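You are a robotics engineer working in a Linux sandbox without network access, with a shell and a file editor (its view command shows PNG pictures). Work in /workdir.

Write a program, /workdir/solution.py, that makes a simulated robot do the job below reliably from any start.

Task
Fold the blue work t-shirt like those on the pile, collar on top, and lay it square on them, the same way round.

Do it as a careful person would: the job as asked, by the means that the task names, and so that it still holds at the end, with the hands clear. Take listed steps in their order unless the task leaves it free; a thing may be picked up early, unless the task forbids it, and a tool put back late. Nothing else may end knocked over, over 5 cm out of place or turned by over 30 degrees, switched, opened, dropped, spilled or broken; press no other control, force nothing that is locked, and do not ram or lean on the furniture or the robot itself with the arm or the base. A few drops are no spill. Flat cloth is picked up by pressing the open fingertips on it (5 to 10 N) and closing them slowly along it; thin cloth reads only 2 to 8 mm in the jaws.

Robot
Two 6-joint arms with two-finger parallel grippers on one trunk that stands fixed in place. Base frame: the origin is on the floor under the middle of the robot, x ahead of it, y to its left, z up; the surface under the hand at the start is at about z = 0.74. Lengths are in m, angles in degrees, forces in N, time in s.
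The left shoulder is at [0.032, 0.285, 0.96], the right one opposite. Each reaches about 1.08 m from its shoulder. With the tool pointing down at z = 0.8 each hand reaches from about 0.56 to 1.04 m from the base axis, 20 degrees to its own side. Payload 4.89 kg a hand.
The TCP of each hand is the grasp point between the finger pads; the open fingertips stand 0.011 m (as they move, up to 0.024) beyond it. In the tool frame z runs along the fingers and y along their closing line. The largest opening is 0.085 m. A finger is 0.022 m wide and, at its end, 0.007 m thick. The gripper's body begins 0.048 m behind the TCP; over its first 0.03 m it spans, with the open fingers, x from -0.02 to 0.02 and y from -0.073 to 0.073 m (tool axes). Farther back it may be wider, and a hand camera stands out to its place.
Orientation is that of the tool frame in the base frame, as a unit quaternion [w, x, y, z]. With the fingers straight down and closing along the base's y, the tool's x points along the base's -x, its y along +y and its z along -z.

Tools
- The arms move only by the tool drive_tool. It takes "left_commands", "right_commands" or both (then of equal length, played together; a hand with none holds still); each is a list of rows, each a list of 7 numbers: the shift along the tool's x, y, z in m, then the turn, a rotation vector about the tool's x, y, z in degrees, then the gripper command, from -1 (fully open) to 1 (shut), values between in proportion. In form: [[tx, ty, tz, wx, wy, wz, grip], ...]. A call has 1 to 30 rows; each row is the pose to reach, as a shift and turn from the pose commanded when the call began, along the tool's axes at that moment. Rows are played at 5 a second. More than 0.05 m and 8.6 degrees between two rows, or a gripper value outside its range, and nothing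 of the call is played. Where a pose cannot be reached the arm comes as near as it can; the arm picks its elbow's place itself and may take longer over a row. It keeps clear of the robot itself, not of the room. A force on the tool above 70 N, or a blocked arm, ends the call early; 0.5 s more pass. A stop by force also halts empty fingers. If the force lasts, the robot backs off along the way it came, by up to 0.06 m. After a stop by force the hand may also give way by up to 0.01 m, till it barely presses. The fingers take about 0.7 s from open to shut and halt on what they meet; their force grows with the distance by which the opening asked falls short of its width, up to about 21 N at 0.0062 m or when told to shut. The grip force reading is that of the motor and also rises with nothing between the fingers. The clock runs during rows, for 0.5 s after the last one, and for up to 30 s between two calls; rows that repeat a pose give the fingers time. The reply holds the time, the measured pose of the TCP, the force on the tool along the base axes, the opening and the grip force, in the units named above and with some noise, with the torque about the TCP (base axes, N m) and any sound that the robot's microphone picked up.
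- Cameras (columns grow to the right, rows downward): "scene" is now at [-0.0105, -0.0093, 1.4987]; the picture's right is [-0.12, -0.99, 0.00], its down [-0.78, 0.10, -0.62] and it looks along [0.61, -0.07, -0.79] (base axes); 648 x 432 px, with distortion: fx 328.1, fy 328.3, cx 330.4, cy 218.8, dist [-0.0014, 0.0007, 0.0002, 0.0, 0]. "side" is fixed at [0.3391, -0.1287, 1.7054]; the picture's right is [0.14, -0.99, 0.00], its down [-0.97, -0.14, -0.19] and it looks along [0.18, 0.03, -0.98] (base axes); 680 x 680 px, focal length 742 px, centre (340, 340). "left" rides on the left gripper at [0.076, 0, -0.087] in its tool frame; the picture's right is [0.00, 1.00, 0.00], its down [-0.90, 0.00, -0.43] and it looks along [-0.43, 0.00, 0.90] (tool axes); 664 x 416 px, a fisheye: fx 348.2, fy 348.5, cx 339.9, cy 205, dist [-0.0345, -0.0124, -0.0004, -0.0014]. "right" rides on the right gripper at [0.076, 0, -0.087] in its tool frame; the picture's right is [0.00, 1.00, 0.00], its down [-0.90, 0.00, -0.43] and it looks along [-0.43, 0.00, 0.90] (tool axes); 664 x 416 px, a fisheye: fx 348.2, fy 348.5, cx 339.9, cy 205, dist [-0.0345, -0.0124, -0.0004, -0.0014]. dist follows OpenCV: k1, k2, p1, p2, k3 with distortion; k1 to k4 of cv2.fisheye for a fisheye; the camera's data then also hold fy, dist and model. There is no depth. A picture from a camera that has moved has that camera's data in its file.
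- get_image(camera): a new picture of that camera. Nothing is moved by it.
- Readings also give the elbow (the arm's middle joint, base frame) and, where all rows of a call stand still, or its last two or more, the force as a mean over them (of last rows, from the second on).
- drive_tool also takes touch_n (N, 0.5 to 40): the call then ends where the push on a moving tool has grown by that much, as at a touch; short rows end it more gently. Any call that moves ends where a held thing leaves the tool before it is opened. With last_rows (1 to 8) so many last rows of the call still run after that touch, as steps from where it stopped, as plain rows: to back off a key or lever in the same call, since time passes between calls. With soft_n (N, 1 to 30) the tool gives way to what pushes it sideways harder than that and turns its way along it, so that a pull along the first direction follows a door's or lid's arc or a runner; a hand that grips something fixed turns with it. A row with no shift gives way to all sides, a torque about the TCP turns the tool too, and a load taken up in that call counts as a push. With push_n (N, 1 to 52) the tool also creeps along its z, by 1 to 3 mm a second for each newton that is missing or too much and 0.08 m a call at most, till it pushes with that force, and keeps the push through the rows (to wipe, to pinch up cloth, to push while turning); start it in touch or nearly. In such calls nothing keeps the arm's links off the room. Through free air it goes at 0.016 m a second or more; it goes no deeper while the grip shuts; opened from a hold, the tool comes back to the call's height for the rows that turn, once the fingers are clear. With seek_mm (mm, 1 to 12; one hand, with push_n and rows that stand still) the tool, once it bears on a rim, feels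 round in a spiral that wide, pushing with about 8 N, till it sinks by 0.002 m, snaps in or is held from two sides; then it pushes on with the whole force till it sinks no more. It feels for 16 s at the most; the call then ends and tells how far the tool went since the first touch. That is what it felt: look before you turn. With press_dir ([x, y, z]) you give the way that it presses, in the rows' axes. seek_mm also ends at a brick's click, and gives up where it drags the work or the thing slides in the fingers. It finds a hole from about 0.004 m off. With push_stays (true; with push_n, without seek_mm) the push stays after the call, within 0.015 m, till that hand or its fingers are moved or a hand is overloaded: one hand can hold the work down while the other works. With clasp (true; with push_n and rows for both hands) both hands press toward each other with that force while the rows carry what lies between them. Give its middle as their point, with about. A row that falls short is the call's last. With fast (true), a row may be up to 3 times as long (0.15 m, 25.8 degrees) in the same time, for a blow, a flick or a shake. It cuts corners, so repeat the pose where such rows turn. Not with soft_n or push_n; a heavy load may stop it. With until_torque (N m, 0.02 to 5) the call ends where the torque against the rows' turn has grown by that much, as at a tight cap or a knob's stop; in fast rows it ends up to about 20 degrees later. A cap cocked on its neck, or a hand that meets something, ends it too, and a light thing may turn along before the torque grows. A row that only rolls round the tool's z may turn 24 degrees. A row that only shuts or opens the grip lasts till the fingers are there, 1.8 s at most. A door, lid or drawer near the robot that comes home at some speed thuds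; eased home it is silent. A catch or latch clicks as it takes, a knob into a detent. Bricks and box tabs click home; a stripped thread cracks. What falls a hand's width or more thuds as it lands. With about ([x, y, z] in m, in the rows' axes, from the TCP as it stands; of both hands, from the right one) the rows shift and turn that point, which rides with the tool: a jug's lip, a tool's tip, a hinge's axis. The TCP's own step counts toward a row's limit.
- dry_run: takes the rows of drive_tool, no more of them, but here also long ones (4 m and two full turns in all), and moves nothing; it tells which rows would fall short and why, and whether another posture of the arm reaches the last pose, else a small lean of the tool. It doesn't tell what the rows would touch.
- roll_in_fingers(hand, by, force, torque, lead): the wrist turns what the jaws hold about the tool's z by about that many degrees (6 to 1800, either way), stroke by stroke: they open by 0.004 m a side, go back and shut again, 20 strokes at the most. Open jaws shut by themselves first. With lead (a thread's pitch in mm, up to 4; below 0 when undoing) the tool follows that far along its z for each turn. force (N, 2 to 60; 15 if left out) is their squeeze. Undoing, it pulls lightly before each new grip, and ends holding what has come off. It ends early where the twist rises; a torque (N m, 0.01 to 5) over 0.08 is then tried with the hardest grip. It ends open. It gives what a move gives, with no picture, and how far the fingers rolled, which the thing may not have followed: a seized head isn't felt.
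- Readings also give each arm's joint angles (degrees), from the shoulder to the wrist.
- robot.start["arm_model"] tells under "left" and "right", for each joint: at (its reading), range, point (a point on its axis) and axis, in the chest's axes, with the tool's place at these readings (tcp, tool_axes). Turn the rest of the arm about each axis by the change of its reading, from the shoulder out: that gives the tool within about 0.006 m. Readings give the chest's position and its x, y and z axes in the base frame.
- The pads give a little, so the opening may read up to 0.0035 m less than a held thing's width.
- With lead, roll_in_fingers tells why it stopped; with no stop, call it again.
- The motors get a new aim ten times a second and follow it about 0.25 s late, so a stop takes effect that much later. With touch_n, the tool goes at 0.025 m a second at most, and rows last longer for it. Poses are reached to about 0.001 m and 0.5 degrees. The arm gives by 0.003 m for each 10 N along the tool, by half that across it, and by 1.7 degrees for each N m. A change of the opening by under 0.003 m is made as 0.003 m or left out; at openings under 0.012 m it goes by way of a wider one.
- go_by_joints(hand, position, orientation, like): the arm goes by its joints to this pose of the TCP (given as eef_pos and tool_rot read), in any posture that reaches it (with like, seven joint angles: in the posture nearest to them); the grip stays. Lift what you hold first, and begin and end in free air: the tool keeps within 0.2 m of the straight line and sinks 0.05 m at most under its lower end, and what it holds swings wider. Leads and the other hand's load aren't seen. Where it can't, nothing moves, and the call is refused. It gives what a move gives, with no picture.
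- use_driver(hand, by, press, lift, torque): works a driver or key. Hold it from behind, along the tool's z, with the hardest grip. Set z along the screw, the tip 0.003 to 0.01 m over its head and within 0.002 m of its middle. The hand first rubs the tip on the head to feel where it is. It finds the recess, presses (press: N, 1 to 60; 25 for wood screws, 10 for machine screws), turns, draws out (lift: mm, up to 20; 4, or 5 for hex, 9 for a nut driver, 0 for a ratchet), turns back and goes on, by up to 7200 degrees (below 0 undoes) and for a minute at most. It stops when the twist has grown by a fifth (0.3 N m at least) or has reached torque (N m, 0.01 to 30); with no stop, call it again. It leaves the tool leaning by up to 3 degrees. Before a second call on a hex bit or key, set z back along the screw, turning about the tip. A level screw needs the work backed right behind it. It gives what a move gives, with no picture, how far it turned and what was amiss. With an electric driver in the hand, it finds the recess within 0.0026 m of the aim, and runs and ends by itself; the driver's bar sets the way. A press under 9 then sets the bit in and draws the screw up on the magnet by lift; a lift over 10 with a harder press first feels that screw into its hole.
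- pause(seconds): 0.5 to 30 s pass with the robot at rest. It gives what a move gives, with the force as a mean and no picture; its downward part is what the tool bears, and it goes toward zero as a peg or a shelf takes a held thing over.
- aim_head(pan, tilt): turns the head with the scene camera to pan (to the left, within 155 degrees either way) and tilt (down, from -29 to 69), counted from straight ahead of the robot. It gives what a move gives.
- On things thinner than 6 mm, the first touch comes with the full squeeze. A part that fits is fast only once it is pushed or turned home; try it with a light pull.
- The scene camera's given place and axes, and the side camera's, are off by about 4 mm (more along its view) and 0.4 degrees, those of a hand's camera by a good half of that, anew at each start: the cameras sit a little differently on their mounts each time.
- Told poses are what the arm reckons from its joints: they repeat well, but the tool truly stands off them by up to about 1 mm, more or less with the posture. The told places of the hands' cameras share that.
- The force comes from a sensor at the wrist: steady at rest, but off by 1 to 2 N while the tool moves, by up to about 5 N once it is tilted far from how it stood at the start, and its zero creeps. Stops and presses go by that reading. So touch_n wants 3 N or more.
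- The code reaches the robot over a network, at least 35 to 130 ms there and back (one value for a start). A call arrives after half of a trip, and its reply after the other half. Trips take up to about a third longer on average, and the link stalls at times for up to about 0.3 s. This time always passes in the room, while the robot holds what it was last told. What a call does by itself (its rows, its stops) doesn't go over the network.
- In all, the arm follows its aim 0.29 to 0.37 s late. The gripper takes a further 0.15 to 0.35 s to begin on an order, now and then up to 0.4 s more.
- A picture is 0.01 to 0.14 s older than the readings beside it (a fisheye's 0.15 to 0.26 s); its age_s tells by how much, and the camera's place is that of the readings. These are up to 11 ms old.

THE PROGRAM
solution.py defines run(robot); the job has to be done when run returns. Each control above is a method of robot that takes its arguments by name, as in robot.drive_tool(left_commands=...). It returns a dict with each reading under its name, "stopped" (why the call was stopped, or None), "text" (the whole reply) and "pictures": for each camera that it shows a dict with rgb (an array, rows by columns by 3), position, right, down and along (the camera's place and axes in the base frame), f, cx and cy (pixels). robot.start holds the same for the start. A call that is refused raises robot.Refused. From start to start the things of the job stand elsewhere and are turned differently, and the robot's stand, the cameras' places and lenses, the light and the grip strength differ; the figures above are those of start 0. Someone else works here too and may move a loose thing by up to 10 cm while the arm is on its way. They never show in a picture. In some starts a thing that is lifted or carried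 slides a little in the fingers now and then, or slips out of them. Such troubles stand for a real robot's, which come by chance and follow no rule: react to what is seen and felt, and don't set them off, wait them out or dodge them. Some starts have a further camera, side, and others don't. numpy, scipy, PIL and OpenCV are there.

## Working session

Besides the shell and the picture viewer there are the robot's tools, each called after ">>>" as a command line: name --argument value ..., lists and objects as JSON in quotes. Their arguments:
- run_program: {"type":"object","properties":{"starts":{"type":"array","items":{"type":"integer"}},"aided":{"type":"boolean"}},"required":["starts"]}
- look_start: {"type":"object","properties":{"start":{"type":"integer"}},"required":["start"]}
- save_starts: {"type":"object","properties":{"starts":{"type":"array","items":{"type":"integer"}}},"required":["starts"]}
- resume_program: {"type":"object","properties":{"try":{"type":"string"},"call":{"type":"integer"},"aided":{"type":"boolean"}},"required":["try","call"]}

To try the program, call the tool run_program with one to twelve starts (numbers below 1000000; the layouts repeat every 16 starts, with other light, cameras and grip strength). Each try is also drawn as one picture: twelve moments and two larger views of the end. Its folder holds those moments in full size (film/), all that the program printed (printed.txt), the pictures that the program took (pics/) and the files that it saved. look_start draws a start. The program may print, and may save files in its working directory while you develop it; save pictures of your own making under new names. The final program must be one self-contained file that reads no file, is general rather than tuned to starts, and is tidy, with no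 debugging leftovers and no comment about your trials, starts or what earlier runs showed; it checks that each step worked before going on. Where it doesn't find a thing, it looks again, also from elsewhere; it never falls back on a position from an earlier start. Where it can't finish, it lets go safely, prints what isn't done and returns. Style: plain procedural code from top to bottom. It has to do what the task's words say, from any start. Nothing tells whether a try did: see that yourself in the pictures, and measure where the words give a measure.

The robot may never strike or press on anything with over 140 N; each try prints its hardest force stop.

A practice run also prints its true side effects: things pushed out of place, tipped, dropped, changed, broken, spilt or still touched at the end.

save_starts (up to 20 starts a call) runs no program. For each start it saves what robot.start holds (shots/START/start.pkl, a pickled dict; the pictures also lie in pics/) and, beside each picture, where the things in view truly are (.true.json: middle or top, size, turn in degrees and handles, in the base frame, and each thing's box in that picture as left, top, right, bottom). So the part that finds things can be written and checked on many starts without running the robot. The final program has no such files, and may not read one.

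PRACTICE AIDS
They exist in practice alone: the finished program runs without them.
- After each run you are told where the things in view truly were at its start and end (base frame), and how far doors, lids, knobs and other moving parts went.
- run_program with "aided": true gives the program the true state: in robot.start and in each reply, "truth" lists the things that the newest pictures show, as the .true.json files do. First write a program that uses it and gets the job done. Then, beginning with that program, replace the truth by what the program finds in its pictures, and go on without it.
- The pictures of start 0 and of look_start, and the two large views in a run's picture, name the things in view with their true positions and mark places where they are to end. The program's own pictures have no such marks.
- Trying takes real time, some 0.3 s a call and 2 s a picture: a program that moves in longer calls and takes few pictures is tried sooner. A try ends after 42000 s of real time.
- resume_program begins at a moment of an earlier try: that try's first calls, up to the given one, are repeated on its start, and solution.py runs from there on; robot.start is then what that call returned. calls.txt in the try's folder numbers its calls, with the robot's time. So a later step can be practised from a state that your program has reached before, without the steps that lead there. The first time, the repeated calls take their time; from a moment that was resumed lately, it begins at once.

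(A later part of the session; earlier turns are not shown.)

```bash
cd /workdir && cat dev/core.py
```

```text
import time, pickle  #dbg
from itertools import islice, product

import numpy as np
import cv2
from scipy import ndimage
from scipy.spatial.transform import Rotation

HANDS = ("left", "right")
OTHER = {"left": "right", "right": "left"}
OUT = {"left": 1.0, "right": -1.0}
UP = np.array([0.0, 0.0, 1.0])
TABLE = 0.74
UPPER, FORE, OFFSET, WRIST, TOOL = 0.425, 0.392, 0.127, 0.1, 0.242
FOOT = {"left": np.array([0.06, 0.42, 0.96]), "right": np.array([0.06, -0.42, 0.96])}
CELL = 0.003
GRID = np.stack(np.meshgrid(np.arange(0.1, 1.6, CELL), np.arange(-1.4, 1.3, CELL), indexing="ij"), -1)
TIME_LIMIT = 2000
S = {}


class Trouble(Exception):
    pass


def note(*a):  #dbg
    with open("log.txt", "a") as f:  #dbg
        print(*[np.round(x, 3).tolist() if isinstance(x, (np.ndarray, float)) else x for x in a], file=f)  #dbg


def save(name, im):  #dbg
    S["n"] = S.get("n", 0) + 1  #dbg
    cv2.imwrite(f"d{S['n']:03d}_{name}.png", im)  #dbg


# ---------------------------------------------------------------- geometry

def unit(v):
    v = np.asarray(v, float)
    return v / (np.linalg.norm(v) + 1e-12)


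def heading(deg):
    return np.array([np.cos(np.radians(deg)), np.sin(np.radians(deg))])


def bearing(v):
    return float(np.degrees(np.arctan2(v[1], v[0])))


def wrap(deg, period=360.0):
    return (deg + period / 2) % period - period / 2


def leftward(v):
    return np.array([-v[1], v[0]])


def at(xy, z):
    return np.array([xy[0], xy[1], z])


def turned(axis, deg):
    return Rotation.from_rotvec(unit(axis) * np.radians(deg)).as_matrix()


def down(yaw=0.0, tilt=0.0):
    """Tool pointing down, jaws closing across the heading yaw, fingers tilted toward that heading."""
    return turned(UP, yaw) @ turned([0, -1, 0], tilt) @ np.diag([-1.0, 1.0, -1.0])


def posture(hand, p, R):
    """Joint places of an arm for a tool pose; span is the distance from shoulder to wrist."""
    wrist = np.asarray(p) - TOOL * R[:, 2]
    d = wrist - FOOT[hand]
    pan = np.arctan2(d[1], d[0]) + OUT[hand] * np.arcsin(OFFSET / max(np.hypot(d[0], d[1]), OFFSET))
    ahead = np.array([np.cos(pan), np.sin(pan), 0.0])
    across = np.cross(UP, ahead)
    link = unit(np.cross(R[:, 2], across))
    cuff = wrist - WRIST * link
    r, h = (cuff - FOOT[hand]) @ ahead, cuff[2] - FOOT[hand][2]
    span = np.hypot(r, h)
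    rise = np.arctan2(h, r) + np.arccos(np.clip((UPPER ** 2 + span ** 2 - FORE ** 2) / (2 * UPPER * span), -1, 1))
    roll = np.degrees(np.arctan2(-R[:, 0] @ np.cross(link, R[:, 2]), -R[:, 0] @ link))
    return {"span": span, "roll": roll, "wrist": wrist, "cuff": cuff, "inward": -OUT[hand] * across,
            "elbow": FOOT[hand] + UPPER * (np.cos(rise) * ahead + np.sin(rise) * UP)}


def reaches(hand, p, R, floor=TABLE, most=0.803):
    a = posture(hand, p, R)
    if not (0.175 <= a["span"] <= most and abs(a["roll"]) < 168):
        return False
    bench = S["bench"]
    for end, radius in [(end, r) for *ends, r in limbs(hand, p, R, 0.045)[4:10] for end in ends]:
        if (end[2] - radius < floor + 0.006 or end[0] + radius > bench.get("back", 9) - 0.02
                or end[1] - radius < bench.get("right", -9) or np.hypot(end[0], end[1]) - radius < 0.08):
            return False
    return True


def leaned(hand, p, R, limit=90, floor=TABLE, wish=0):
    """R leaned away from the arm's foot just as far as it takes to reach p; None where p is out of reach."""
    axis = np.cross(at(np.asarray(p) - FOOT[hand], 0), UP)
    for angle in sorted(range(-30, limit + 1, 2), key=lambda a: abs(a - wish)):
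        if reaches(hand, p, turned(axis, angle) @ R, floor):
            return turned(axis, angle) @ R
    return None


def fingertip(width):
    """How far the fingertips stand beyond the TCP at this opening."""
    return np.sqrt(0.0572 ** 2 - (width / 2 - 0.0049) ** 2) - 0.0326


def limbs(hand, p, R, width):
    """The arm as capsules (end, end, radius), the four of the fingers first."""
    a = posture(hand, p, R)
    side, foot, elbow, cuff = a["inward"], FOOT[hand], a["elbow"], a["cuff"]
    half, z = width / 2, R[:, 2]
    parts = []
    for y in (R[:, 1], -R[:, 1]):
        parts += [(p + y * (half + 0.004) + z * (fingertip(width) - 0.006), p + y * (half + 0.008) - z * 0.02, 0.015),
                  (p + y * (half + 0.015) - z * 0.03, p + y * (half / 2 + 0.03) - z * 0.08, 0.024)]
    return parts + [(p - z * 0.07, p - z * 0.1, 0.035), (p - z * 0.095, p - z * 0.095 + R[:, 0] * 0.08, 0.026),
                    (a["wrist"] - z * 0.02, p - z * 0.09, 0.052), (cuff, a["wrist"], 0.06),
                    (cuff - side * OFFSET, cuff + side * 0.02, 0.058), (elbow, cuff - side * OFFSET, 0.058),
                    (elbow + side * 0.16, elbow, 0.075), (foot + side * 0.138, elbow + side * 0.131, 0.066),
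                    (foot, foot + side * 0.17, 0.075), (foot - UP * 0.15, foot, 0.08)]


def beads(parts):
    """Capsules as rows of spheres: x, y, z, radius."""
    return np.array([[*(a + (b - a) * s), r] for a, b, r in parts
                     for s in np.linspace(0, 1, int(np.linalg.norm(b - a) / (0.6 * r)) + 2)])


def gap(a, b):
    return float((np.linalg.norm(a[:, None, :3] - b[None, :, :3], axis=-1) - a[:, None, 3] - b[None, :, 3]).min())


def best_pair(options, width, before):
    """Of each hand's options (cost, place, turn) the cheapest two that keep the arms apart, also at the poses before them, or None."""
    arms = {}
    for pair in sorted(product(*(range(len(options[h])) for h in HANDS)), key=lambda ks: sum(options[h][k][0] for h, k in zip(HANDS, ks))):
        for h, k in zip(HANDS, pair):
            if (h, k) not in arms:
                arms[h, k] = [beads(limbs(h, *one, width)) for one in (options[h][k][1:], before(h, *options[h][k][1:]))]
        if all(gap(*both) > 0.02 for both in zip(*(arms[key] for key in zip(HANDS, pair)))):
            return {h: options[h][k][1:] for h, k in zip(HANDS, pair)}
    return None


# ---------------------------------------------------------------- motion

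def pose(hand):
    w, x, y, z = S["now"][hand + "_tool_rot"]
    return np.array(S["now"][hand + "_eef_pos"], float), Rotation.from_quat([x, y, z, w]).as_matrix()


def yaw_of(R):
    return bearing(R[:, 1]) - 90


def fingertips(hand):
    p, R = pose(hand)
    return p + R[:, 2] * fingertip(0.0)


def opening(hand):
    return S["now"][hand + "_grip_width"]


def holds(hand):
    return S["jaw"][hand] == 0 and opening(hand) > 0.0012


def both_hold():
    return all(holds(h) for h in HANDS)


def take(reply):
    if "left_eef_pos" in reply:
        S["now"] = reply
    return reply


def play(paths, **options):
    """Play rows of (position, rotation, opening) for one or both hands; returns why it stopped, if it did."""
    count = len(next(iter(paths.values())))
    for first in range(0, count, 30):
        commands = {}
        for hand, path in paths.items():
            p0, R0 = pose(hand)
            commands[hand + "_commands"], last = [], np.zeros(3)
            for p, R, S["jaw"][hand] in path[first:first + 30]:
                spin = Rotation.from_matrix(R0.T @ R).as_rotvec(degrees=True)
                last = spin - 360 * unit(spin) * (np.linalg.norm(spin - last) > 180)
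                commands[hand + "_commands"].append([float(v) for v in (*R0.T @ (p - p0), *last, np.clip(1 - 2 * S["jaw"][hand] / 0.085, -1, 1))])
        t0 = time.time()  #dbg
        r = take(S["robot"].drive_tool(**commands, **options))
        extra = [l for l in r["text"].split("\n") if l and not l.startswith(("left_", "right_", "time_s", "chest", "head", "left joints", "right joints", "truth"))]  #dbg
        if extra: note("   >>", " / ".join(extra)[:300])  #dbg
        note(f"t={r['time_s']:.1f} n={min(30, count - first)} real={time.time() - t0:.0f}", *[f"| {h[0]} {np.round(r[h+'_eef_pos'],3)} F{r[h+'_wrist_force']} w={r[h+'_grip_width']}" for h in HANDS])  #dbg
        if r["stopped"]:
            return r["stopped"]
        if any(np.linalg.norm(pose(h)[0] - paths[h][first:first + 30][-1][0]) > 0.015 for h in paths):
            return "fell short"
    return None


def rows(ways, step):
    """Rows from the present poses through waypoints (position, rotation[, opening]), the hands in step."""
    last = {h: pose(h) for h in ways}
    width = dict(S["jaw"])
    paths = {h: [] for h in ways}
    for k in range(len(next(iter(ways.values())))):
        legs, count = {}, 1
        for h, way in ways.items():
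            (p0, R0), (p, R) = last[h], way[k][:2]
            width[h] = way[k][2] if len(way[k]) > 2 else width[h]
            spin = Rotation.from_matrix(R0.T @ R).as_rotvec()
            rolls = [posture(h, p0 + (p - p0) * s, R0 @ Rotation.from_rotvec(spin * s).as_matrix())["roll"] for s in (0, 0.5, 1)]
            if abs(rolls[1] - (rolls[0] + rolls[2]) / 2) > 130:
                spin -= 2 * np.pi * unit(spin)
            count = max(count, int(np.ceil(max(np.linalg.norm(p - p0) / step, np.degrees(np.linalg.norm(spin)) / max(7.8, 170 * step)))))
            legs[h], last[h] = (p0, R0, p, spin), (p, R)
        for h, (p0, R0, p, spin) in legs.items():
            paths[h] += [(p0 + (p - p0) * s, R0 @ Rotation.from_rotvec(spin * s).as_matrix(), width[h])
                         for s in np.arange(1, count + 1) / count]
    return paths


def move(ways, step=0.045, rest=0, **options):
    """Go through the waypoints in rows of this length and wait there for some rows; returns why it stopped, if it did."""
    paths = {h: path + path[-1:] * rest for h, path in rows(ways, step).items()}
    why = play(paths, **options, **({"fast": True} if step > 0.046 else {}))
    if why in ("fell short",) or (why and "left the tool" in why):
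        why = play(rows({h: way[-1:] for h, way in ways.items()}, min(step, 0.045)), **options)
    return why


def room_along(ways):
    """The least room between the arms on the way through waypoints for both hands."""
    paths = rows(ways, 0.05)
    return min(gap(*(beads(limbs(h, *row)) for h, row in zip(HANDS, both))) for both in zip(*(paths[h] for h in HANDS)))


def park(hand):
    """A pose beside the work from which the arm hides little of the bench."""
    return (*spot(hand, [0.42, 0.62 if hand == "left" else -0.4, 1.05]), 0.045)


def travel(goals, clear=0.12, rest=1):
    """Raise open hands clear of the cloth and bring them to their goals (place, turn, opening) so that the arms keep apart."""
    options = {}
    for h in HANDS:
        p, R = pose(h)
        high = p + R[:, 2] * max(TABLE + clear - p[2], 0) / min(R[2, 2], -0.5)
        risen = (high, next(turn for turn in (leaned(h, high, R), R) if turn is not None))
        if h in goals:
            options[h] = [[risen, via, goals[h]] for via in (goals[h], risen, park(h))]
        else:
            options[h] = [[(p, R)] * 3] + [[risen, park(h), park(h)]] * (not holds(h))
    best, most = None, -np.inf
    for ks in sorted(product(*(range(len(options[h])) for h in HANDS)), key=sum):
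        ways = {h: options[h][k][:3 if any(ks) else 2] for h, k in zip(HANDS, ks)}
        room = room_along(ways)
        if room > most + 0.002:
            best, most = {h: ways[h] for h, k in zip(HANDS, ks) if k or h in goals}, room
        if most > 0.015:
            break
    if most <= 0.015 or any(ks): note("travel", ks, most)  #dbg
    return move(best, step=0.08, rest=rest)


def spot(hand, p, yaw=0.0, wish=0):
    """A pose at p with the tool as upright as the arm's reach allows, drawn in where p is too far."""
    p = np.asarray(p, float)
    for _ in range(60):
        R = leaned(hand, p, down(yaw), wish=wish)
        if R is not None:
            return p, R
        p = p + 0.01 * unit(FOOT[hand] + [0.45, 0, 0] - p)
    raise Trouble("a place is out of reach")


def carrying(tips, turns, toward, wish=0, floor=TABLE, last=None):
    """Poses that bring both shut hands' fingertips to these points, coming from the last ones, or None.

    The tools keep these turns but for a lean toward a direction, as near the wish as reach and room allow."""
    def halfway(h, p, R):
        return ((p + last[h][0]) / 2, Rotation.from_matrix([R, last[h][1]]).mean().as_matrix()) if last else (p, R)

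    def gets_there(h, p, R):
        if R[2, 2] > -0.3 or not reaches(h, p, R, floor):
            return False
        way = [posture(h, *one) for one in (last[h] if last else (p, R), halfway(h, p, R), (p, R))]
        return way[1]["span"] < 0.81 and np.ptp([a["roll"] for a in way]) < 150

    toward, options = at(toward, 0), {}
    for h in HANDS:
        if np.linalg.norm(tips[h] - FOOT[h]) > 1.14:
            return None
        leans = [(abs(tip - wish) + abs(bank), turned(np.cross(UP, toward), tip) @ turned(toward, bank) @ turns[h])
                 for tip, bank in product(range(-60, 61, 10), repeat=2)]
        leans = [(cost + (0.5 * np.degrees(np.arccos(min(R[:, 2] @ last[h][1][:, 2], 1))) if last else 0), tips[h] - R[:, 2] * fingertip(0.0), R) for cost, R in leans]
        options[h] = list(islice((o for o in sorted(leans, key=lambda o: o[0]) if gets_there(h, *o[1:])), 40))
    return best_pair(options, 0.03, halfway)


def route(start, stations):
    """The poses of both hands at these stations, each given as for carrying, coming from the start's; None if there is no way."""
    poses = [start]
    for station in stations:
        poses.append(carrying(*station, last=poses[-1]))
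        if poses[-1] is None:
            return None
    return {h: [both[h] for both in poses[1:]] for h in HANDS}


def carry(stations, step=0.045, rest=0):
    """Take both hands through these stations; they have to get there and still hold the cloth."""
    ways = route({h: pose(h) for h in HANDS}, stations)
    if ways is None:
        raise Trouble("a place is out of reach")
    if move(ways, step, rest) or not both_hold():
        raise Trouble("the cloth was lost on the way")


def set_jaws(hands, width):
    return play({h: [(*pose(h), width)] for h in hands})


# ---------------------------------------------------------------- pictures

def project(pic, points):
    d = (points - np.asarray(pic["position"])).astype(np.float32)
    x, y, z = (d @ np.asarray(pic[k], np.float32) for k in ("right", "down", "along"))
    k = pic.get("dist")
    if pic.get("model") == "fisheye":
        r = np.hypot(x, y) + 1e-9
        t = np.arctan2(r, z)
        s = t * np.polyval([k[3], k[2], k[1], k[0], 1], t * t) / r
        u, v, ok = x * s, y * s, t < 0.98
    else:
        u, v = x / np.maximum(z, 0.02), y / np.maximum(z, 0.02)
        r2 = u * u + v * v
        ok = (z > 0.02) & (r2 < 4)
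        if k is not None:
            s = np.polyval([k[4], k[1], k[0], 1], r2)
            u, v = u * s + 2 * k[2] * u * v + k[3] * (r2 + 2 * u * u), v * s + k[2] * (r2 + 2 * v * v) + 2 * k[3] * u * v
    u, v = u * pic["f"] + pic["cx"], v * pic.get("fy", pic["f"]) + pic["cy"]
    height, width = pic["rgb"].shape[:2]
    return u, v, ok & (u >= 1) & (v >= 1) & (u <= width - 2) & (v <= height - 2)


def rays(pic, u, v):
    x, y = (u - pic["cx"]) / pic["f"], (v - pic["cy"]) / pic.get("fy", pic["f"])
    z = np.ones_like(x)
    if pic.get("model") == "fisheye":
        k, t = pic["dist"], np.linspace(0, 1.4, 200)
        r = np.hypot(x, y) + 1e-9
        t = np.interp(r, t * np.polyval([k[3], k[2], k[1], k[0], 1], t * t), t)
        x, y, z = x / r * np.sin(t), y / r * np.sin(t), np.cos(t)
    d = np.stack([x, y, z], -1) @ np.array([pic["right"], pic["down"], pic["along"]])
    return d / np.linalg.norm(d, axis=-1, keepdims=True)


def behind_arms(pic, camera):
    """The pixels that show the robot's own arms."""
    height, width = pic["rgb"].shape[:2]
    d = rays(pic, *np.meshgrid(np.arange(1.5, width, 4), np.arange(1.5, height, 4))).astype(np.float32)
    hit = np.zeros(d.shape[:2], bool)
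    for hand in HANDS:
        parts = limbs(hand, *pose(hand), opening(hand))
        for bead in beads(parts[:5] if hand == camera else parts):
            c = (bead[:3] - pic["position"]).astype(np.float32)
            hit |= d @ c > np.sqrt(max(c @ c - bead[3] ** 2, 0))
    return cv2.resize(hit.astype(np.uint8), (width, height), interpolation=cv2.INTER_NEAREST) > 0


def picture(camera, reply=None):
    """A picture with its blue cloth, the yellow and white of the print on it, and the arms marked."""
    reply = reply or take(S["robot"].get_image(camera=camera))
    for t in reply.get("truth", []):  #dbg
        if t["name"].startswith("blue"): S["truth"] = t; note("   truth", camera, t.get("own_corners"), t.get("neck"), t.get("lies_open"), t.get("top_z"))  #dbg
    S["piletruth"] = [(t["centre"], t["yaw"] + 90) for t in reply.get("truth", []) if t["name"].startswith("folded")]  #dbg
    pic = dict(reply["pictures"][camera])
    tone = np.log(cv2.GaussianBlur(pic["rgb"].astype(np.float32), (0, 0), 0.9) + 4)
    blue, green = tone[..., 2] - tone[..., 1], tone[..., 1] - tone[..., 0]
    cloth = ((blue - 0.6 * green > 0.08) & (blue > 0.11)).astype(np.uint8)
    pic["arms"] = behind_arms(pic, camera).astype(np.uint8)
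    pic["cloth"] = ndimage.binary_fill_holes(cv2.morphologyEx(cloth, cv2.MORPH_OPEN, np.ones((3, 3), np.uint8))).astype(np.uint8)
    if camera != "side": S["pk"] = S.get("pk", 0) + 1; pickle.dump({"now": {k: v for k, v in S["now"].items() if k not in ("pictures", "truth", "text")}, "camera": camera, "pile": S["pile"], "bench": S["bench"], "truth": S.get("truth"), "pos": pic["position"], "piletruth": S.get("piletruth"), "pic": {**reply["pictures"][camera], "rgb": cv2.imencode(".png", pic["rgb"])[1]}}, open(f"p{S['pk']:03d}_{camera}.pkl", "wb")); note("   pic", S["pk"], camera)  #dbg
    pic["tone"] = np.stack([tone[..., 1], green, blue], -1)
    return pic


def head_picture(point):
    d = np.asarray(point, float) - S["eye"]
    tilt = np.clip(np.degrees(np.arctan2(-d[2], np.hypot(d[0], d[1]))), -25, 68)
    if np.hypot(bearing(d) - S["gaze"][0], tilt - S["gaze"][1]) > 4:
        S["gaze"] = (bearing(d), float(tilt))
        take(S["robot"].aim_head(pan=S["gaze"][0], tilt=S["gaze"][1]))
    return picture("scene")


def level(xy, z):
    return np.concatenate([xy, np.full(xy.shape[:-1] + (1,), z)], -1)


def lookup(pic, points):
    """For a sheet of points in the room: where the picture shows cloth, where it shows anything, and the tones."""
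    u, v, ok = project(pic, points)
    u, v = u.astype(np.float32), v.astype(np.float32)
    seen = ok & (cv2.remap(pic["arms"] * 255, u, v, cv2.INTER_LINEAR) == 0)
    cloth = seen & (cv2.remap(pic["cloth"] * 255, u, v, cv2.INTER_LINEAR) > 127)
    return cloth, seen, cv2.remap(pic["tone"], u, v, cv2.INTER_LINEAR)


def blobs(mask, least):
    """The filled patches of a mask with at least so many cells, largest first."""
    labels, count = ndimage.label(ndimage.binary_fill_holes(mask))
    sizes = np.bincount(labels.ravel(), minlength=count + 1)
    return [labels == k for k in np.argsort(-sizes) if k and sizes[k] >= least]


def grown(mask, cells):
    return cv2.dilate(mask.astype(np.uint8), cv2.getStructuringElement(cv2.MORPH_ELLIPSE, (2 * cells + 1,) * 2)) > 0


def cell_of(xy):
    return tuple(np.clip(np.round((np.asarray(xy)[:2] - GRID[0, 0]) / CELL).astype(int), 0, np.array(GRID.shape[:2]) - 1))


def time_left():
    return S["now"]["time_s"] < S["until"]


def begin(robot):
    S.clear()
    S.update(robot=robot, now=robot.start, gaze=(999.0, 999.0), bench={}, pile=None, home=None, stacked=False, tried=[])
    S["jaw"] = {h: opening(h) if opening(h) > 0.015 else 0.0 for h in HANDS}
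    S["eye"] = np.array([-0.03, 0.0, 1.48])


def topview(name, pic, marks=(), lines=(), z=TABLE + 0.004, other=None):  #dbg
    im, best = np.zeros(GRID.shape[:2] + (3,), "u1"), np.full(GRID.shape[:2], 99.0)  #dbg
    for q in [pic] + [other] * (other is not None):  #dbg
        u, v, ok = project(q, level(GRID, z))  #dbg
        u[~ok] = -9  #dbg
        cost = np.linalg.norm(level(GRID, z) - q["position"], axis=-1) + 100 * ~ok + 5 * cv2.remap(q["arms"], u.astype("f4"), v.astype("f4"), cv2.INTER_NEAREST)  #dbg
        im[cost < best] = cv2.remap(q["rgb"][..., ::-1].copy(), u.astype("f4"), v.astype("f4"), cv2.INTER_LINEAR)[cost < best]  #dbg
        best = np.minimum(best, cost)  #dbg
    for m in marks: cv2.circle(im, tuple(int(x) for x in cell_of(m)[::-1]), 3, (0, 0, 255), 1)  #dbg
    for l in lines: cv2.polylines(im, [np.array([cell_of(m)[::-1] for m in l], np.int32)], True, (0, 255, 255), 1)  #dbg
    save(name, im[:400, 130:830][::-1, ::-1])  #dbg
```

```bash
cd /workdir && cat dev/shape.py dev/survey.py dev/grip.py
```

```text
# ---------------------------------------------------------------- the shirt's shape

# Half of the flat shirt's outline from the middle of the neck to the middle of the hem: across, down from the top.
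PATTERN = np.array([(0, 0.018), (0.025, 0.016), (0.05, 0.01), (0.072, 0), (0.21, 0.064), (0.372, 0.155), (0.3, 0.277),
                    (0.24, 0.262), (0.238, 0.675), (0, 0.675)])
HALF_BODY, LENGTH = PATTERN[-2]
FOLDED_WIDTH, FOLDED_LENGTH, PILE_TOP = 0.286, 0.372, TABLE + 0.04
# From the top of a shirt to the lowest point of its collar, and to the middle of the folded shirt.
COLLAR_DEPTH, COLLAR_END = 0.105, 0.173


def along_line(corners, gap):
    """Evenly spaced points on a chain of straight lines."""
    run = np.concatenate([[0], np.cumsum(np.linalg.norm(np.diff(corners, axis=0), axis=1))])
    s = np.linspace(0, run[-1], int(run[-1] / gap) + 1)
    return np.stack([np.interp(s, run, corners[:, k]) for k in (0, 1)], -1)


def both_halves(points):  #dbg
    return np.concatenate([points[::-1] * [-1, 1], points])  #dbg


def placed(points, fit):
    """Pattern points on the bench for a fit (x, y of the top's middle, bearing toward the hem)."""
    points, toward = np.asarray(points, float), heading(fit[2])
    return np.asarray(fit[:2]) + points[..., :1] * leftward(toward) + points[..., 1:] * toward


def outline(shirt):
    contour = max(cv2.findContours(shirt.astype(np.uint8), cv2.RETR_EXTERNAL, cv2.CHAIN_APPROX_NONE)[0], key=len)[:, 0]
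    points = ndimage.gaussian_filter1d(GRID[contour[:, 1], contour[:, 0]], 1.0, axis=0, mode="wrap")
    return along_line(np.concatenate([points, points[:1]]), 0.004)[:-1]


def bends(edge, reach=5):
    """The angle by which the outline turns at each point, positive at outer corners."""
    before, after = edge - np.roll(edge, reach, 0), np.roll(edge, -reach, 0) - edge
    return np.degrees(np.arctan2(before[:, 0] * after[:, 1] - before[:, 1] * after[:, 0], (before * after).sum(1)))


def match_collar(shirt, seen, guess, across):
    """The fit, near a guess, at which this stretch of the top edge lies on the outline, and how far it is off."""
    edge = (shirt ^ grown(shirt, 1)) & ~grown(~seen, 1)
    depth = (ndimage.distance_transform_edt(~edge) * np.where(shirt, 1, -1) - 0.5) * CELL
    line = along_line(np.concatenate([PATTERN[5:0:-1] * [-1, 1], PATTERN[:6]]), 0.008)
    line = line[(line[:, 0] > across[0]) & (line[:, 0] < across[1])]
    points, wanted = np.concatenate([line, line + [0, 0.012]]), np.repeat([0, 0.011], len(line))
    best = np.array(guess, float)
    for reach, step, turn in ((0.11, 0.005, 4.0), (0.006, 0.001, 0.5)):
        shifts = np.stack(np.meshgrid(*[np.arange(-reach, reach + 1e-6, step)] * 2), -1).reshape(-1, 2)
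        found = []
        for angle in best[2] + turn * np.arange(-8, 9):
            cells = (placed(points, [*best[:2], angle]) + shifts[:, None] - GRID[0, 0]) / CELL
            miss = np.minimum(np.abs(ndimage.map_coordinates(depth, cells.transpose(2, 0, 1), order=1, cval=-1) - wanted), 0.01).mean(1)
            found.append((miss.min(), *(best[:2] + shifts[miss.argmin()]), angle))
        error, *best = min(found)
    return np.array(best), error


def top_edge(across):
    return float(np.interp(abs(across), *PATTERN[:6].T))


def print_on(cloth, seen, tone):
    """The cells of the light print within a patch of cloth."""
    inner = ~grown(~cloth, 3) & seen
    return inner & (tone[..., 0] > np.median(tone[..., 0][cloth]) + 0.55)


def edge_scan(pic, starts, way, z=TABLE + 0.004, reach=0.2):
    """Where lines from these points along way leave the cloth; lines that the picture does not settle are dropped."""
    steps = np.arange(0, reach + 0.03, 0.001)
    cloth, seen, _ = lookup(pic, level(starts[:, None] + steps[:, None] * way, z))
    bare = ndimage.minimum_filter1d(seen, 11, axis=1, origin=-5) & ndimage.minimum_filter1d(~cloth, 31, axis=1, origin=-15)
    ends = bare.argmax(1)
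    good = bare.any(1) & (ends > 3) & cloth[np.arange(len(starts)), ends - 2]
    return (starts + steps[ends, None] * way)[good]


def edge_line(points, way):
    """A straight line through most of these points, running along way: (point, direction)."""
    if len(points) < 4:
        raise Trouble("an edge of the cloth is not in sight")
    s, d = points @ way, points @ leftward(way)
    i, j = np.triu_indices(len(s), len(s) // 3)
    slope = np.median((d[j] - d[i]) / (s[j] - s[i]))
    return way * s.mean() + leftward(way) * np.median(d - slope * (s - s.mean())), unit(way + slope * leftward(way))


def hem_line(pic, fit, start, end):
    toward = heading(fit[2])
    return edge_line(edge_scan(pic, placed(between([start, LENGTH - 0.1], [end, LENGTH - 0.1], 20), fit), toward), leftward(toward))


def crossing(first, second):
    return first[0] + first[1] * np.linalg.solve(np.column_stack([first[1], -second[1]]), second[0] - first[0])[0]


def between(a, b, count=12):
    return np.linspace(a, b, count)


# ---------------------------------------------------------------- the bench and what is on it

def bench_edges(pic, seed):
    """Note the first straight colour edges in each direction from a point on the bench."""
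    cloth, seen, tone = lookup(pic, level(GRID, TABLE))
    tone = cv2.GaussianBlur(tone * np.float32([1, 4, 2]), (0, 0), 1)
    tone[grown(cloth | ~seen, 7)] = np.nan
    i, j = cell_of(seed)
    for name, axis, way in (("front", 0, -1), ("back", 0, 1), ("right", 1, -1), ("left", 1, 1)):
        band = tone[:, max(j - 100, 0):j + 100] if axis == 0 else tone[max(i - 50, 0):i + 130].transpose(1, 0, 2)
        jumps = np.linalg.norm(band[6:] - band[:-6], axis=-1)
        strong = np.nan_to_num(jumps) > 0.22
        valid = np.isfinite(jumps).sum(1)
        edge = (valid > 30) & (strong.sum(1) > 0.6 * valid)
        order = np.arange((i, j)[axis], len(jumps)) if way > 0 else np.arange((i, j)[axis] - 6, -1, -1)
        blind = np.cumsum(valid[order] <= 30) * CELL
        found = order[edge[order] & (blind < 0.03)]
        if len(found):
            value = GRID[0, 0, axis] + (found[0] + 3 + 2 * way) * CELL
            S["bench"][name] = (min if way > 0 else max)(value, S["bench"].get(name, value))


def box_of(points):
    """Middle, long axis, length and width of the smallest rectangle round some points."""
    middle, size, angle = cv2.minAreaRect(np.asarray(points, np.float32))
    return np.array(middle, float), heading(angle + (90 if size[0] < size[1] else 0)), max(size), min(size)


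def pile_fit(patch, views):
    """The pile's middle and the bearing of its collar end, toward which the yellow of the print lies from the white."""
    middle, axis = box_of(GRID[patch])[:2]
    _, seen, tone = max(views, key=lambda v: print_on(patch, *v[1:]).sum() if (v[1] & patch).sum() > 0.7 * patch.sum() else 0)
    light = print_on(patch, seen, tone)
    if light.sum() < 20:
        raise Trouble("the print on the pile is not in sight")
    blue = tone[..., 2][light]
    lead = -np.mean((blue - blue.mean()) * (GRID[light] @ axis))
    note("lead", lead, light.sum())  #dbg
    return np.array([*middle, bearing(axis * np.sign(lead))])


def survey():
    """Find the bench's edges, the pile and the loose shirt; returns the place of the shirt."""
    pics = [picture(c, S["robot"].start) for c in ("scene", "left", "right") if c in S["robot"].start["pictures"]]
    scenes = pics[:1]
    ways = {"left": [park("left")], "right": [(*spot("right", [0.5, -0.3, 1.2]), 0.045)]}
    for attempt in range(6):
        move(ways)
        scenes += [head_picture([0.7, y, TABLE]) for y in (0.4, -0.35)]
        pics += scenes[-2:] + [picture("right")]
        views = [lookup(pic, level(GRID, TABLE + 0.02)) for pic in pics]
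        seen = np.any([v[1] for v in views], 0)
        cloth = seen & np.all([v[0] | ~v[1] for v in views], 0)
        found = blobs(cloth, 0.004 / CELL ** 2)
        whole = [b for b in found if (grown(b, 3) & ~seen).sum() < 60 and b.sum() * CELL ** 2 > 0.02]
        fill = [b.sum() * CELL ** 2 / np.prod(box_of(GRID[b])[2:]) for b in whole]
        note("survey", [(np.round(GRID[b].mean(0), 3).tolist(), round(b.sum() * CELL ** 2, 3)) for b in found], np.array(fill))  #dbg
        if len(whole) >= 2 and max(fill) > 0.85:
            S["pile"] = pile_fit(whole.pop(int(np.argmax(fill))), views)
            heap = GRID[whole[0]].mean(0)
            for pic in scenes:
                bench_edges(pic, heap)
            note("pile", S["pile"], "bench", {k: round(float(v), 3) for k, v in S["bench"].items()})  #dbg
            if {"front", "back", "left"} <= set(S["bench"]):
                return heap
        unseen = [grown(b, 3) & ~seen for b in found]
        unseen = [GRID[u].mean(0) for u in unseen if u.sum() >= 60]
        goal = unseen[0] if unseen else np.array([0.55, (-0.6, 0.0)[attempt % 2]])
        ways = {"right": [spot("right", at(goal + [0.05, 0], 1.15))], "left": [spot("left", [0.55, (0.3, 0.7)[attempt % 2], 1.1])]}
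        if attempt == 2:
            pics = []
    raise Trouble("the shirt, the pile and the bench were not all found")


# ---------------------------------------------------------------- taking hold of cloth

ANY_TIP = 0.1


def left_end(pile):
    return placed([FOLDED_WIDTH / 2, 0], pile)[1] + FOLDED_LENGTH / 2 * abs(heading(pile[2])[1])


def work_y(span):
    """Where along the bench something so wide lies clear of the pile and best in reach of both hands."""
    return float(max(min(0.0, S["bench"]["left"] - 0.1 - span / 2), left_end(S["pile"]) + 0.04 + span / 2))


def on_pile(xy):
    """The places on the bench that the pile covers or hides from the head."""
    d, axis = xy - S["pile"][:2], heading(S["pile"][2])
    return (np.abs(d @ axis - 0.03) < FOLDED_LENGTH / 2 + 0.06) & (np.abs(d @ leftward(axis) + 0.02) < FOLDED_WIDTH / 2 + 0.05)


def on_bench(xy):
    bench = S["bench"]
    return (xy[..., 0] > bench["front"] - 0.1) & (xy[..., 0] < bench["back"] + 0.2) & (xy[..., 1] < bench["left"] + 0.05) & ~on_pile(xy)


def shirt_in(pic):
    """The shirt's patch on the bench (or None), the cells that the picture shows, and their tones."""
    cloth, seen, tone = lookup(pic, level(GRID, TABLE + 0.004))
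    free = on_bench(GRID)
    found = blobs(cloth & free, 0.004 / CELL ** 2)
    return (found[0] if found else None), seen & free, tone


def see_shirt(near):
    """The shirt on the bench as the head sees it."""
    for y in (near[1], near[1] + 0.4, near[1] - 0.4):
        pic = head_picture([near[0], y, TABLE])
        shirt, seen, tone = shirt_in(pic)
        if shirt is not None:
            S["dbgpic"] = pic  #dbg
            S["shirt"] = GRID[shirt].mean(0)
            return shirt, seen, tone
    raise Trouble("the shirt is not in sight")


def farthest(points, way, depth=0.012):
    along = points @ way
    return points[(along > along.max() - depth) & (np.linalg.norm(points - points[along.argmax()], axis=1) < 0.04)].mean(0)


def touching(xy, R, width, up):
    """The TCP's place when the lowest point of the fingertips is so far above the bench at xy."""
    return at(xy, TABLE + up + 0.011 * abs(R[2, 0])) - R[:, 2] * fingertip(width)


def grasps(hand, xy, yaw, leeway, exact=False):
    """The ways in which a hand can put both fingertips on the bench at xy, the jaws closing about across yaw."""
    pan, found = bearing(xy - FOOT[hand][:2]), []
    pan = yaw if exact else pan + np.clip(wrap(yaw_of(pose(hand)[1]) - pan), -45, 45)
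    for turn in range(-leeway, leeway + 1, 15):
        for tilt in range(-40, 41, 10):
            R = down(pan + wrap(yaw + turn - pan, 180), tilt)
            if xy[0] - 0.03 * abs(R[0, 1]) > S["bench"]["front"] + 0.005 and all(reaches(hand, touching(xy, R, 0.04, up), R) for up in (0, 0.12)):
                found.append((abs(turn) + 1.2 * abs(tilt), touching(xy, R, 0.04, 0.03), R))
    return found


def grasp_turns(targets, leeway, ways=None, yaws=None):
    """Places and turns of the tools for the targets (point, inward) at which the arms keep apart, or None."""
    places = {h: np.maximum(target[0], [S["bench"]["front"] + 0.018, -9]) for h, target in targets.items()}
    options = {h: [(0, *pose(h))] for h in HANDS}
    for h, inner in toward_other(places).items():
        options[h] = grasps(h, places[h] + 0.018 * inner, yaws[h] if yaws else bearing(ways[h]) + 90 if ways else bearing(targets[h][1]), leeway, bool(yaws))
    poses = best_pair(options, 0.045, lambda h, p, R: (p + 0.09 * UP * (h in targets), R))
    return poses and {h: (places[h], poses[h][1]) for h in targets}


def hover(goals, width):
    """Bring open hands above their goals (place, turn)."""
    return travel({h: (touching(xy, R, width, 0.12), R, width) for h, (xy, R) in goals.items()})


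def toward_other(places):
    """For two hands at work close together, the way from each to the other; else nothing."""
    near = len(places) == 2 and np.linalg.norm(places["left"] - places["right"]) < 0.3
    return {h: unit(places[OTHER[h]] - places[h])[:2] if near else np.zeros(2) for h in places}


def pinch(goals, width, inner, raised=0.0, descent=(0.04, 0.008, 0.002, -0.001)):
    """Press the open fingertips on the cloth and close them along the bench; a finger on a hand's inner side stays in place."""
    if move({h: [(touching(xy, R, width, up + raised), R, width) for up in descent] for h, (xy, R) in goals.items()}):
        return
    parts = (0.75, 0.5, 0.25, 0.0, 0.0) if any(inner[h].any() for h in goals) else (0.6, 0.0)
    if play({h: [(touching(xy + inner[h] * width * (1 - s) / 2, R, s * width, raised - 0.001 * (s > 0)), R, s * width) for s in parts] for h, (xy, R) in goals.items()}):
        set_jaws(goals, 0.0)


def close_look(hand, point, inward, corner):
    """Where the hand's camera finds an edge or a corner that was seen from afar: (point, inward) or None."""
    pic = picture(hand)
    steps = np.arange(-0.12, 0.12, 0.0015)
    area = point + np.stack(np.meshgrid(steps, steps, indexing="ij"), -1)
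    found = corner and blobs(lookup(pic, level(area, TABLE + 0.004))[0] & (np.linalg.norm(area - point, axis=-1) < corner + 0.02), 150)
    if found:
        points = area[found[0]]
        end = farthest(points, -inward, 0.004)
        if np.linalg.norm(end - point) < corner:
            return end, unit(points[np.linalg.norm(points - end, axis=1) < 0.035].mean(0) - end)
    if 0 < corner < ANY_TIP:
        return None
    ends = edge_scan(pic, between(*(point + 0.06 * inward + s * leftward(inward) for s in (-0.012, 0.012)), 7), -inward, reach=0.11)
    return (np.median(ends, 0), inward) if len(ends) > 2 else None


def take_hold(targets, leeway=90, width=0.04, inset=0.014, ways=None, raised=0.0, yaws=None):
    """Pinch with each hand its target (point on the outline, inward, search radius for a corner or 0 for an edge).

    The jaws close along the edge, or else along the hand's way, which makes the pinch a hinge."""
    for deeper in (0.0, 0.004, 0.008):
        goals = grasp_turns(targets, leeway, ways, yaws)
        if not goals:
            note("no grasp", targets)  #dbg
            return False
        let_go(targets)
        if hover(goals, max(width, 0.045)):
            return False
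        found = {h: close_look(h, *target) for h, target in targets.items()}
        for h in targets: note("target", h, *targets[h], "->", *(found[h] or ()))  #dbg
        if not all(found.values()):
            return False
        for h, (point, inward) in found.items():
            depth = inset / max(inward @ ways[h], 0.7) if ways else inset + 0.004 * (targets[h][2] > 0)
            found[h] = (point + inward * (depth + deeper), inward)
        goals = grasp_turns(found, leeway, ways, yaws)
        if not goals:
            return False
        pinch(goals, width, ways or toward_other({h: xy for h, (xy, _) in goals.items()}), raised)
        targets = {h: target for h, target in targets.items() if not holds(h)}
        if not targets:
            return True
    return False


def let_go(hands):
    if any(S["jaw"][h] < 0.02 for h in hands):
        set_jaws(hands, 0.045)


def withdraw(hands):
    """Open, rise clear of the cloth and go aside."""
    let_go(hands)
    travel({h: park(h) for h in hands}, 0.16, 0)


def look_along(fit, stations, width, height=0.27):
    """The hands' pictures from above the shirt, so far down from its top, looking toward the collar."""
    let_go(stations)
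    travel({h: (*spot(h, at(placed(place, fit), TABLE + height), fit[2] + 180), width) for h, place in stations.items()})
    return {h: picture(h) for h in stations}
```

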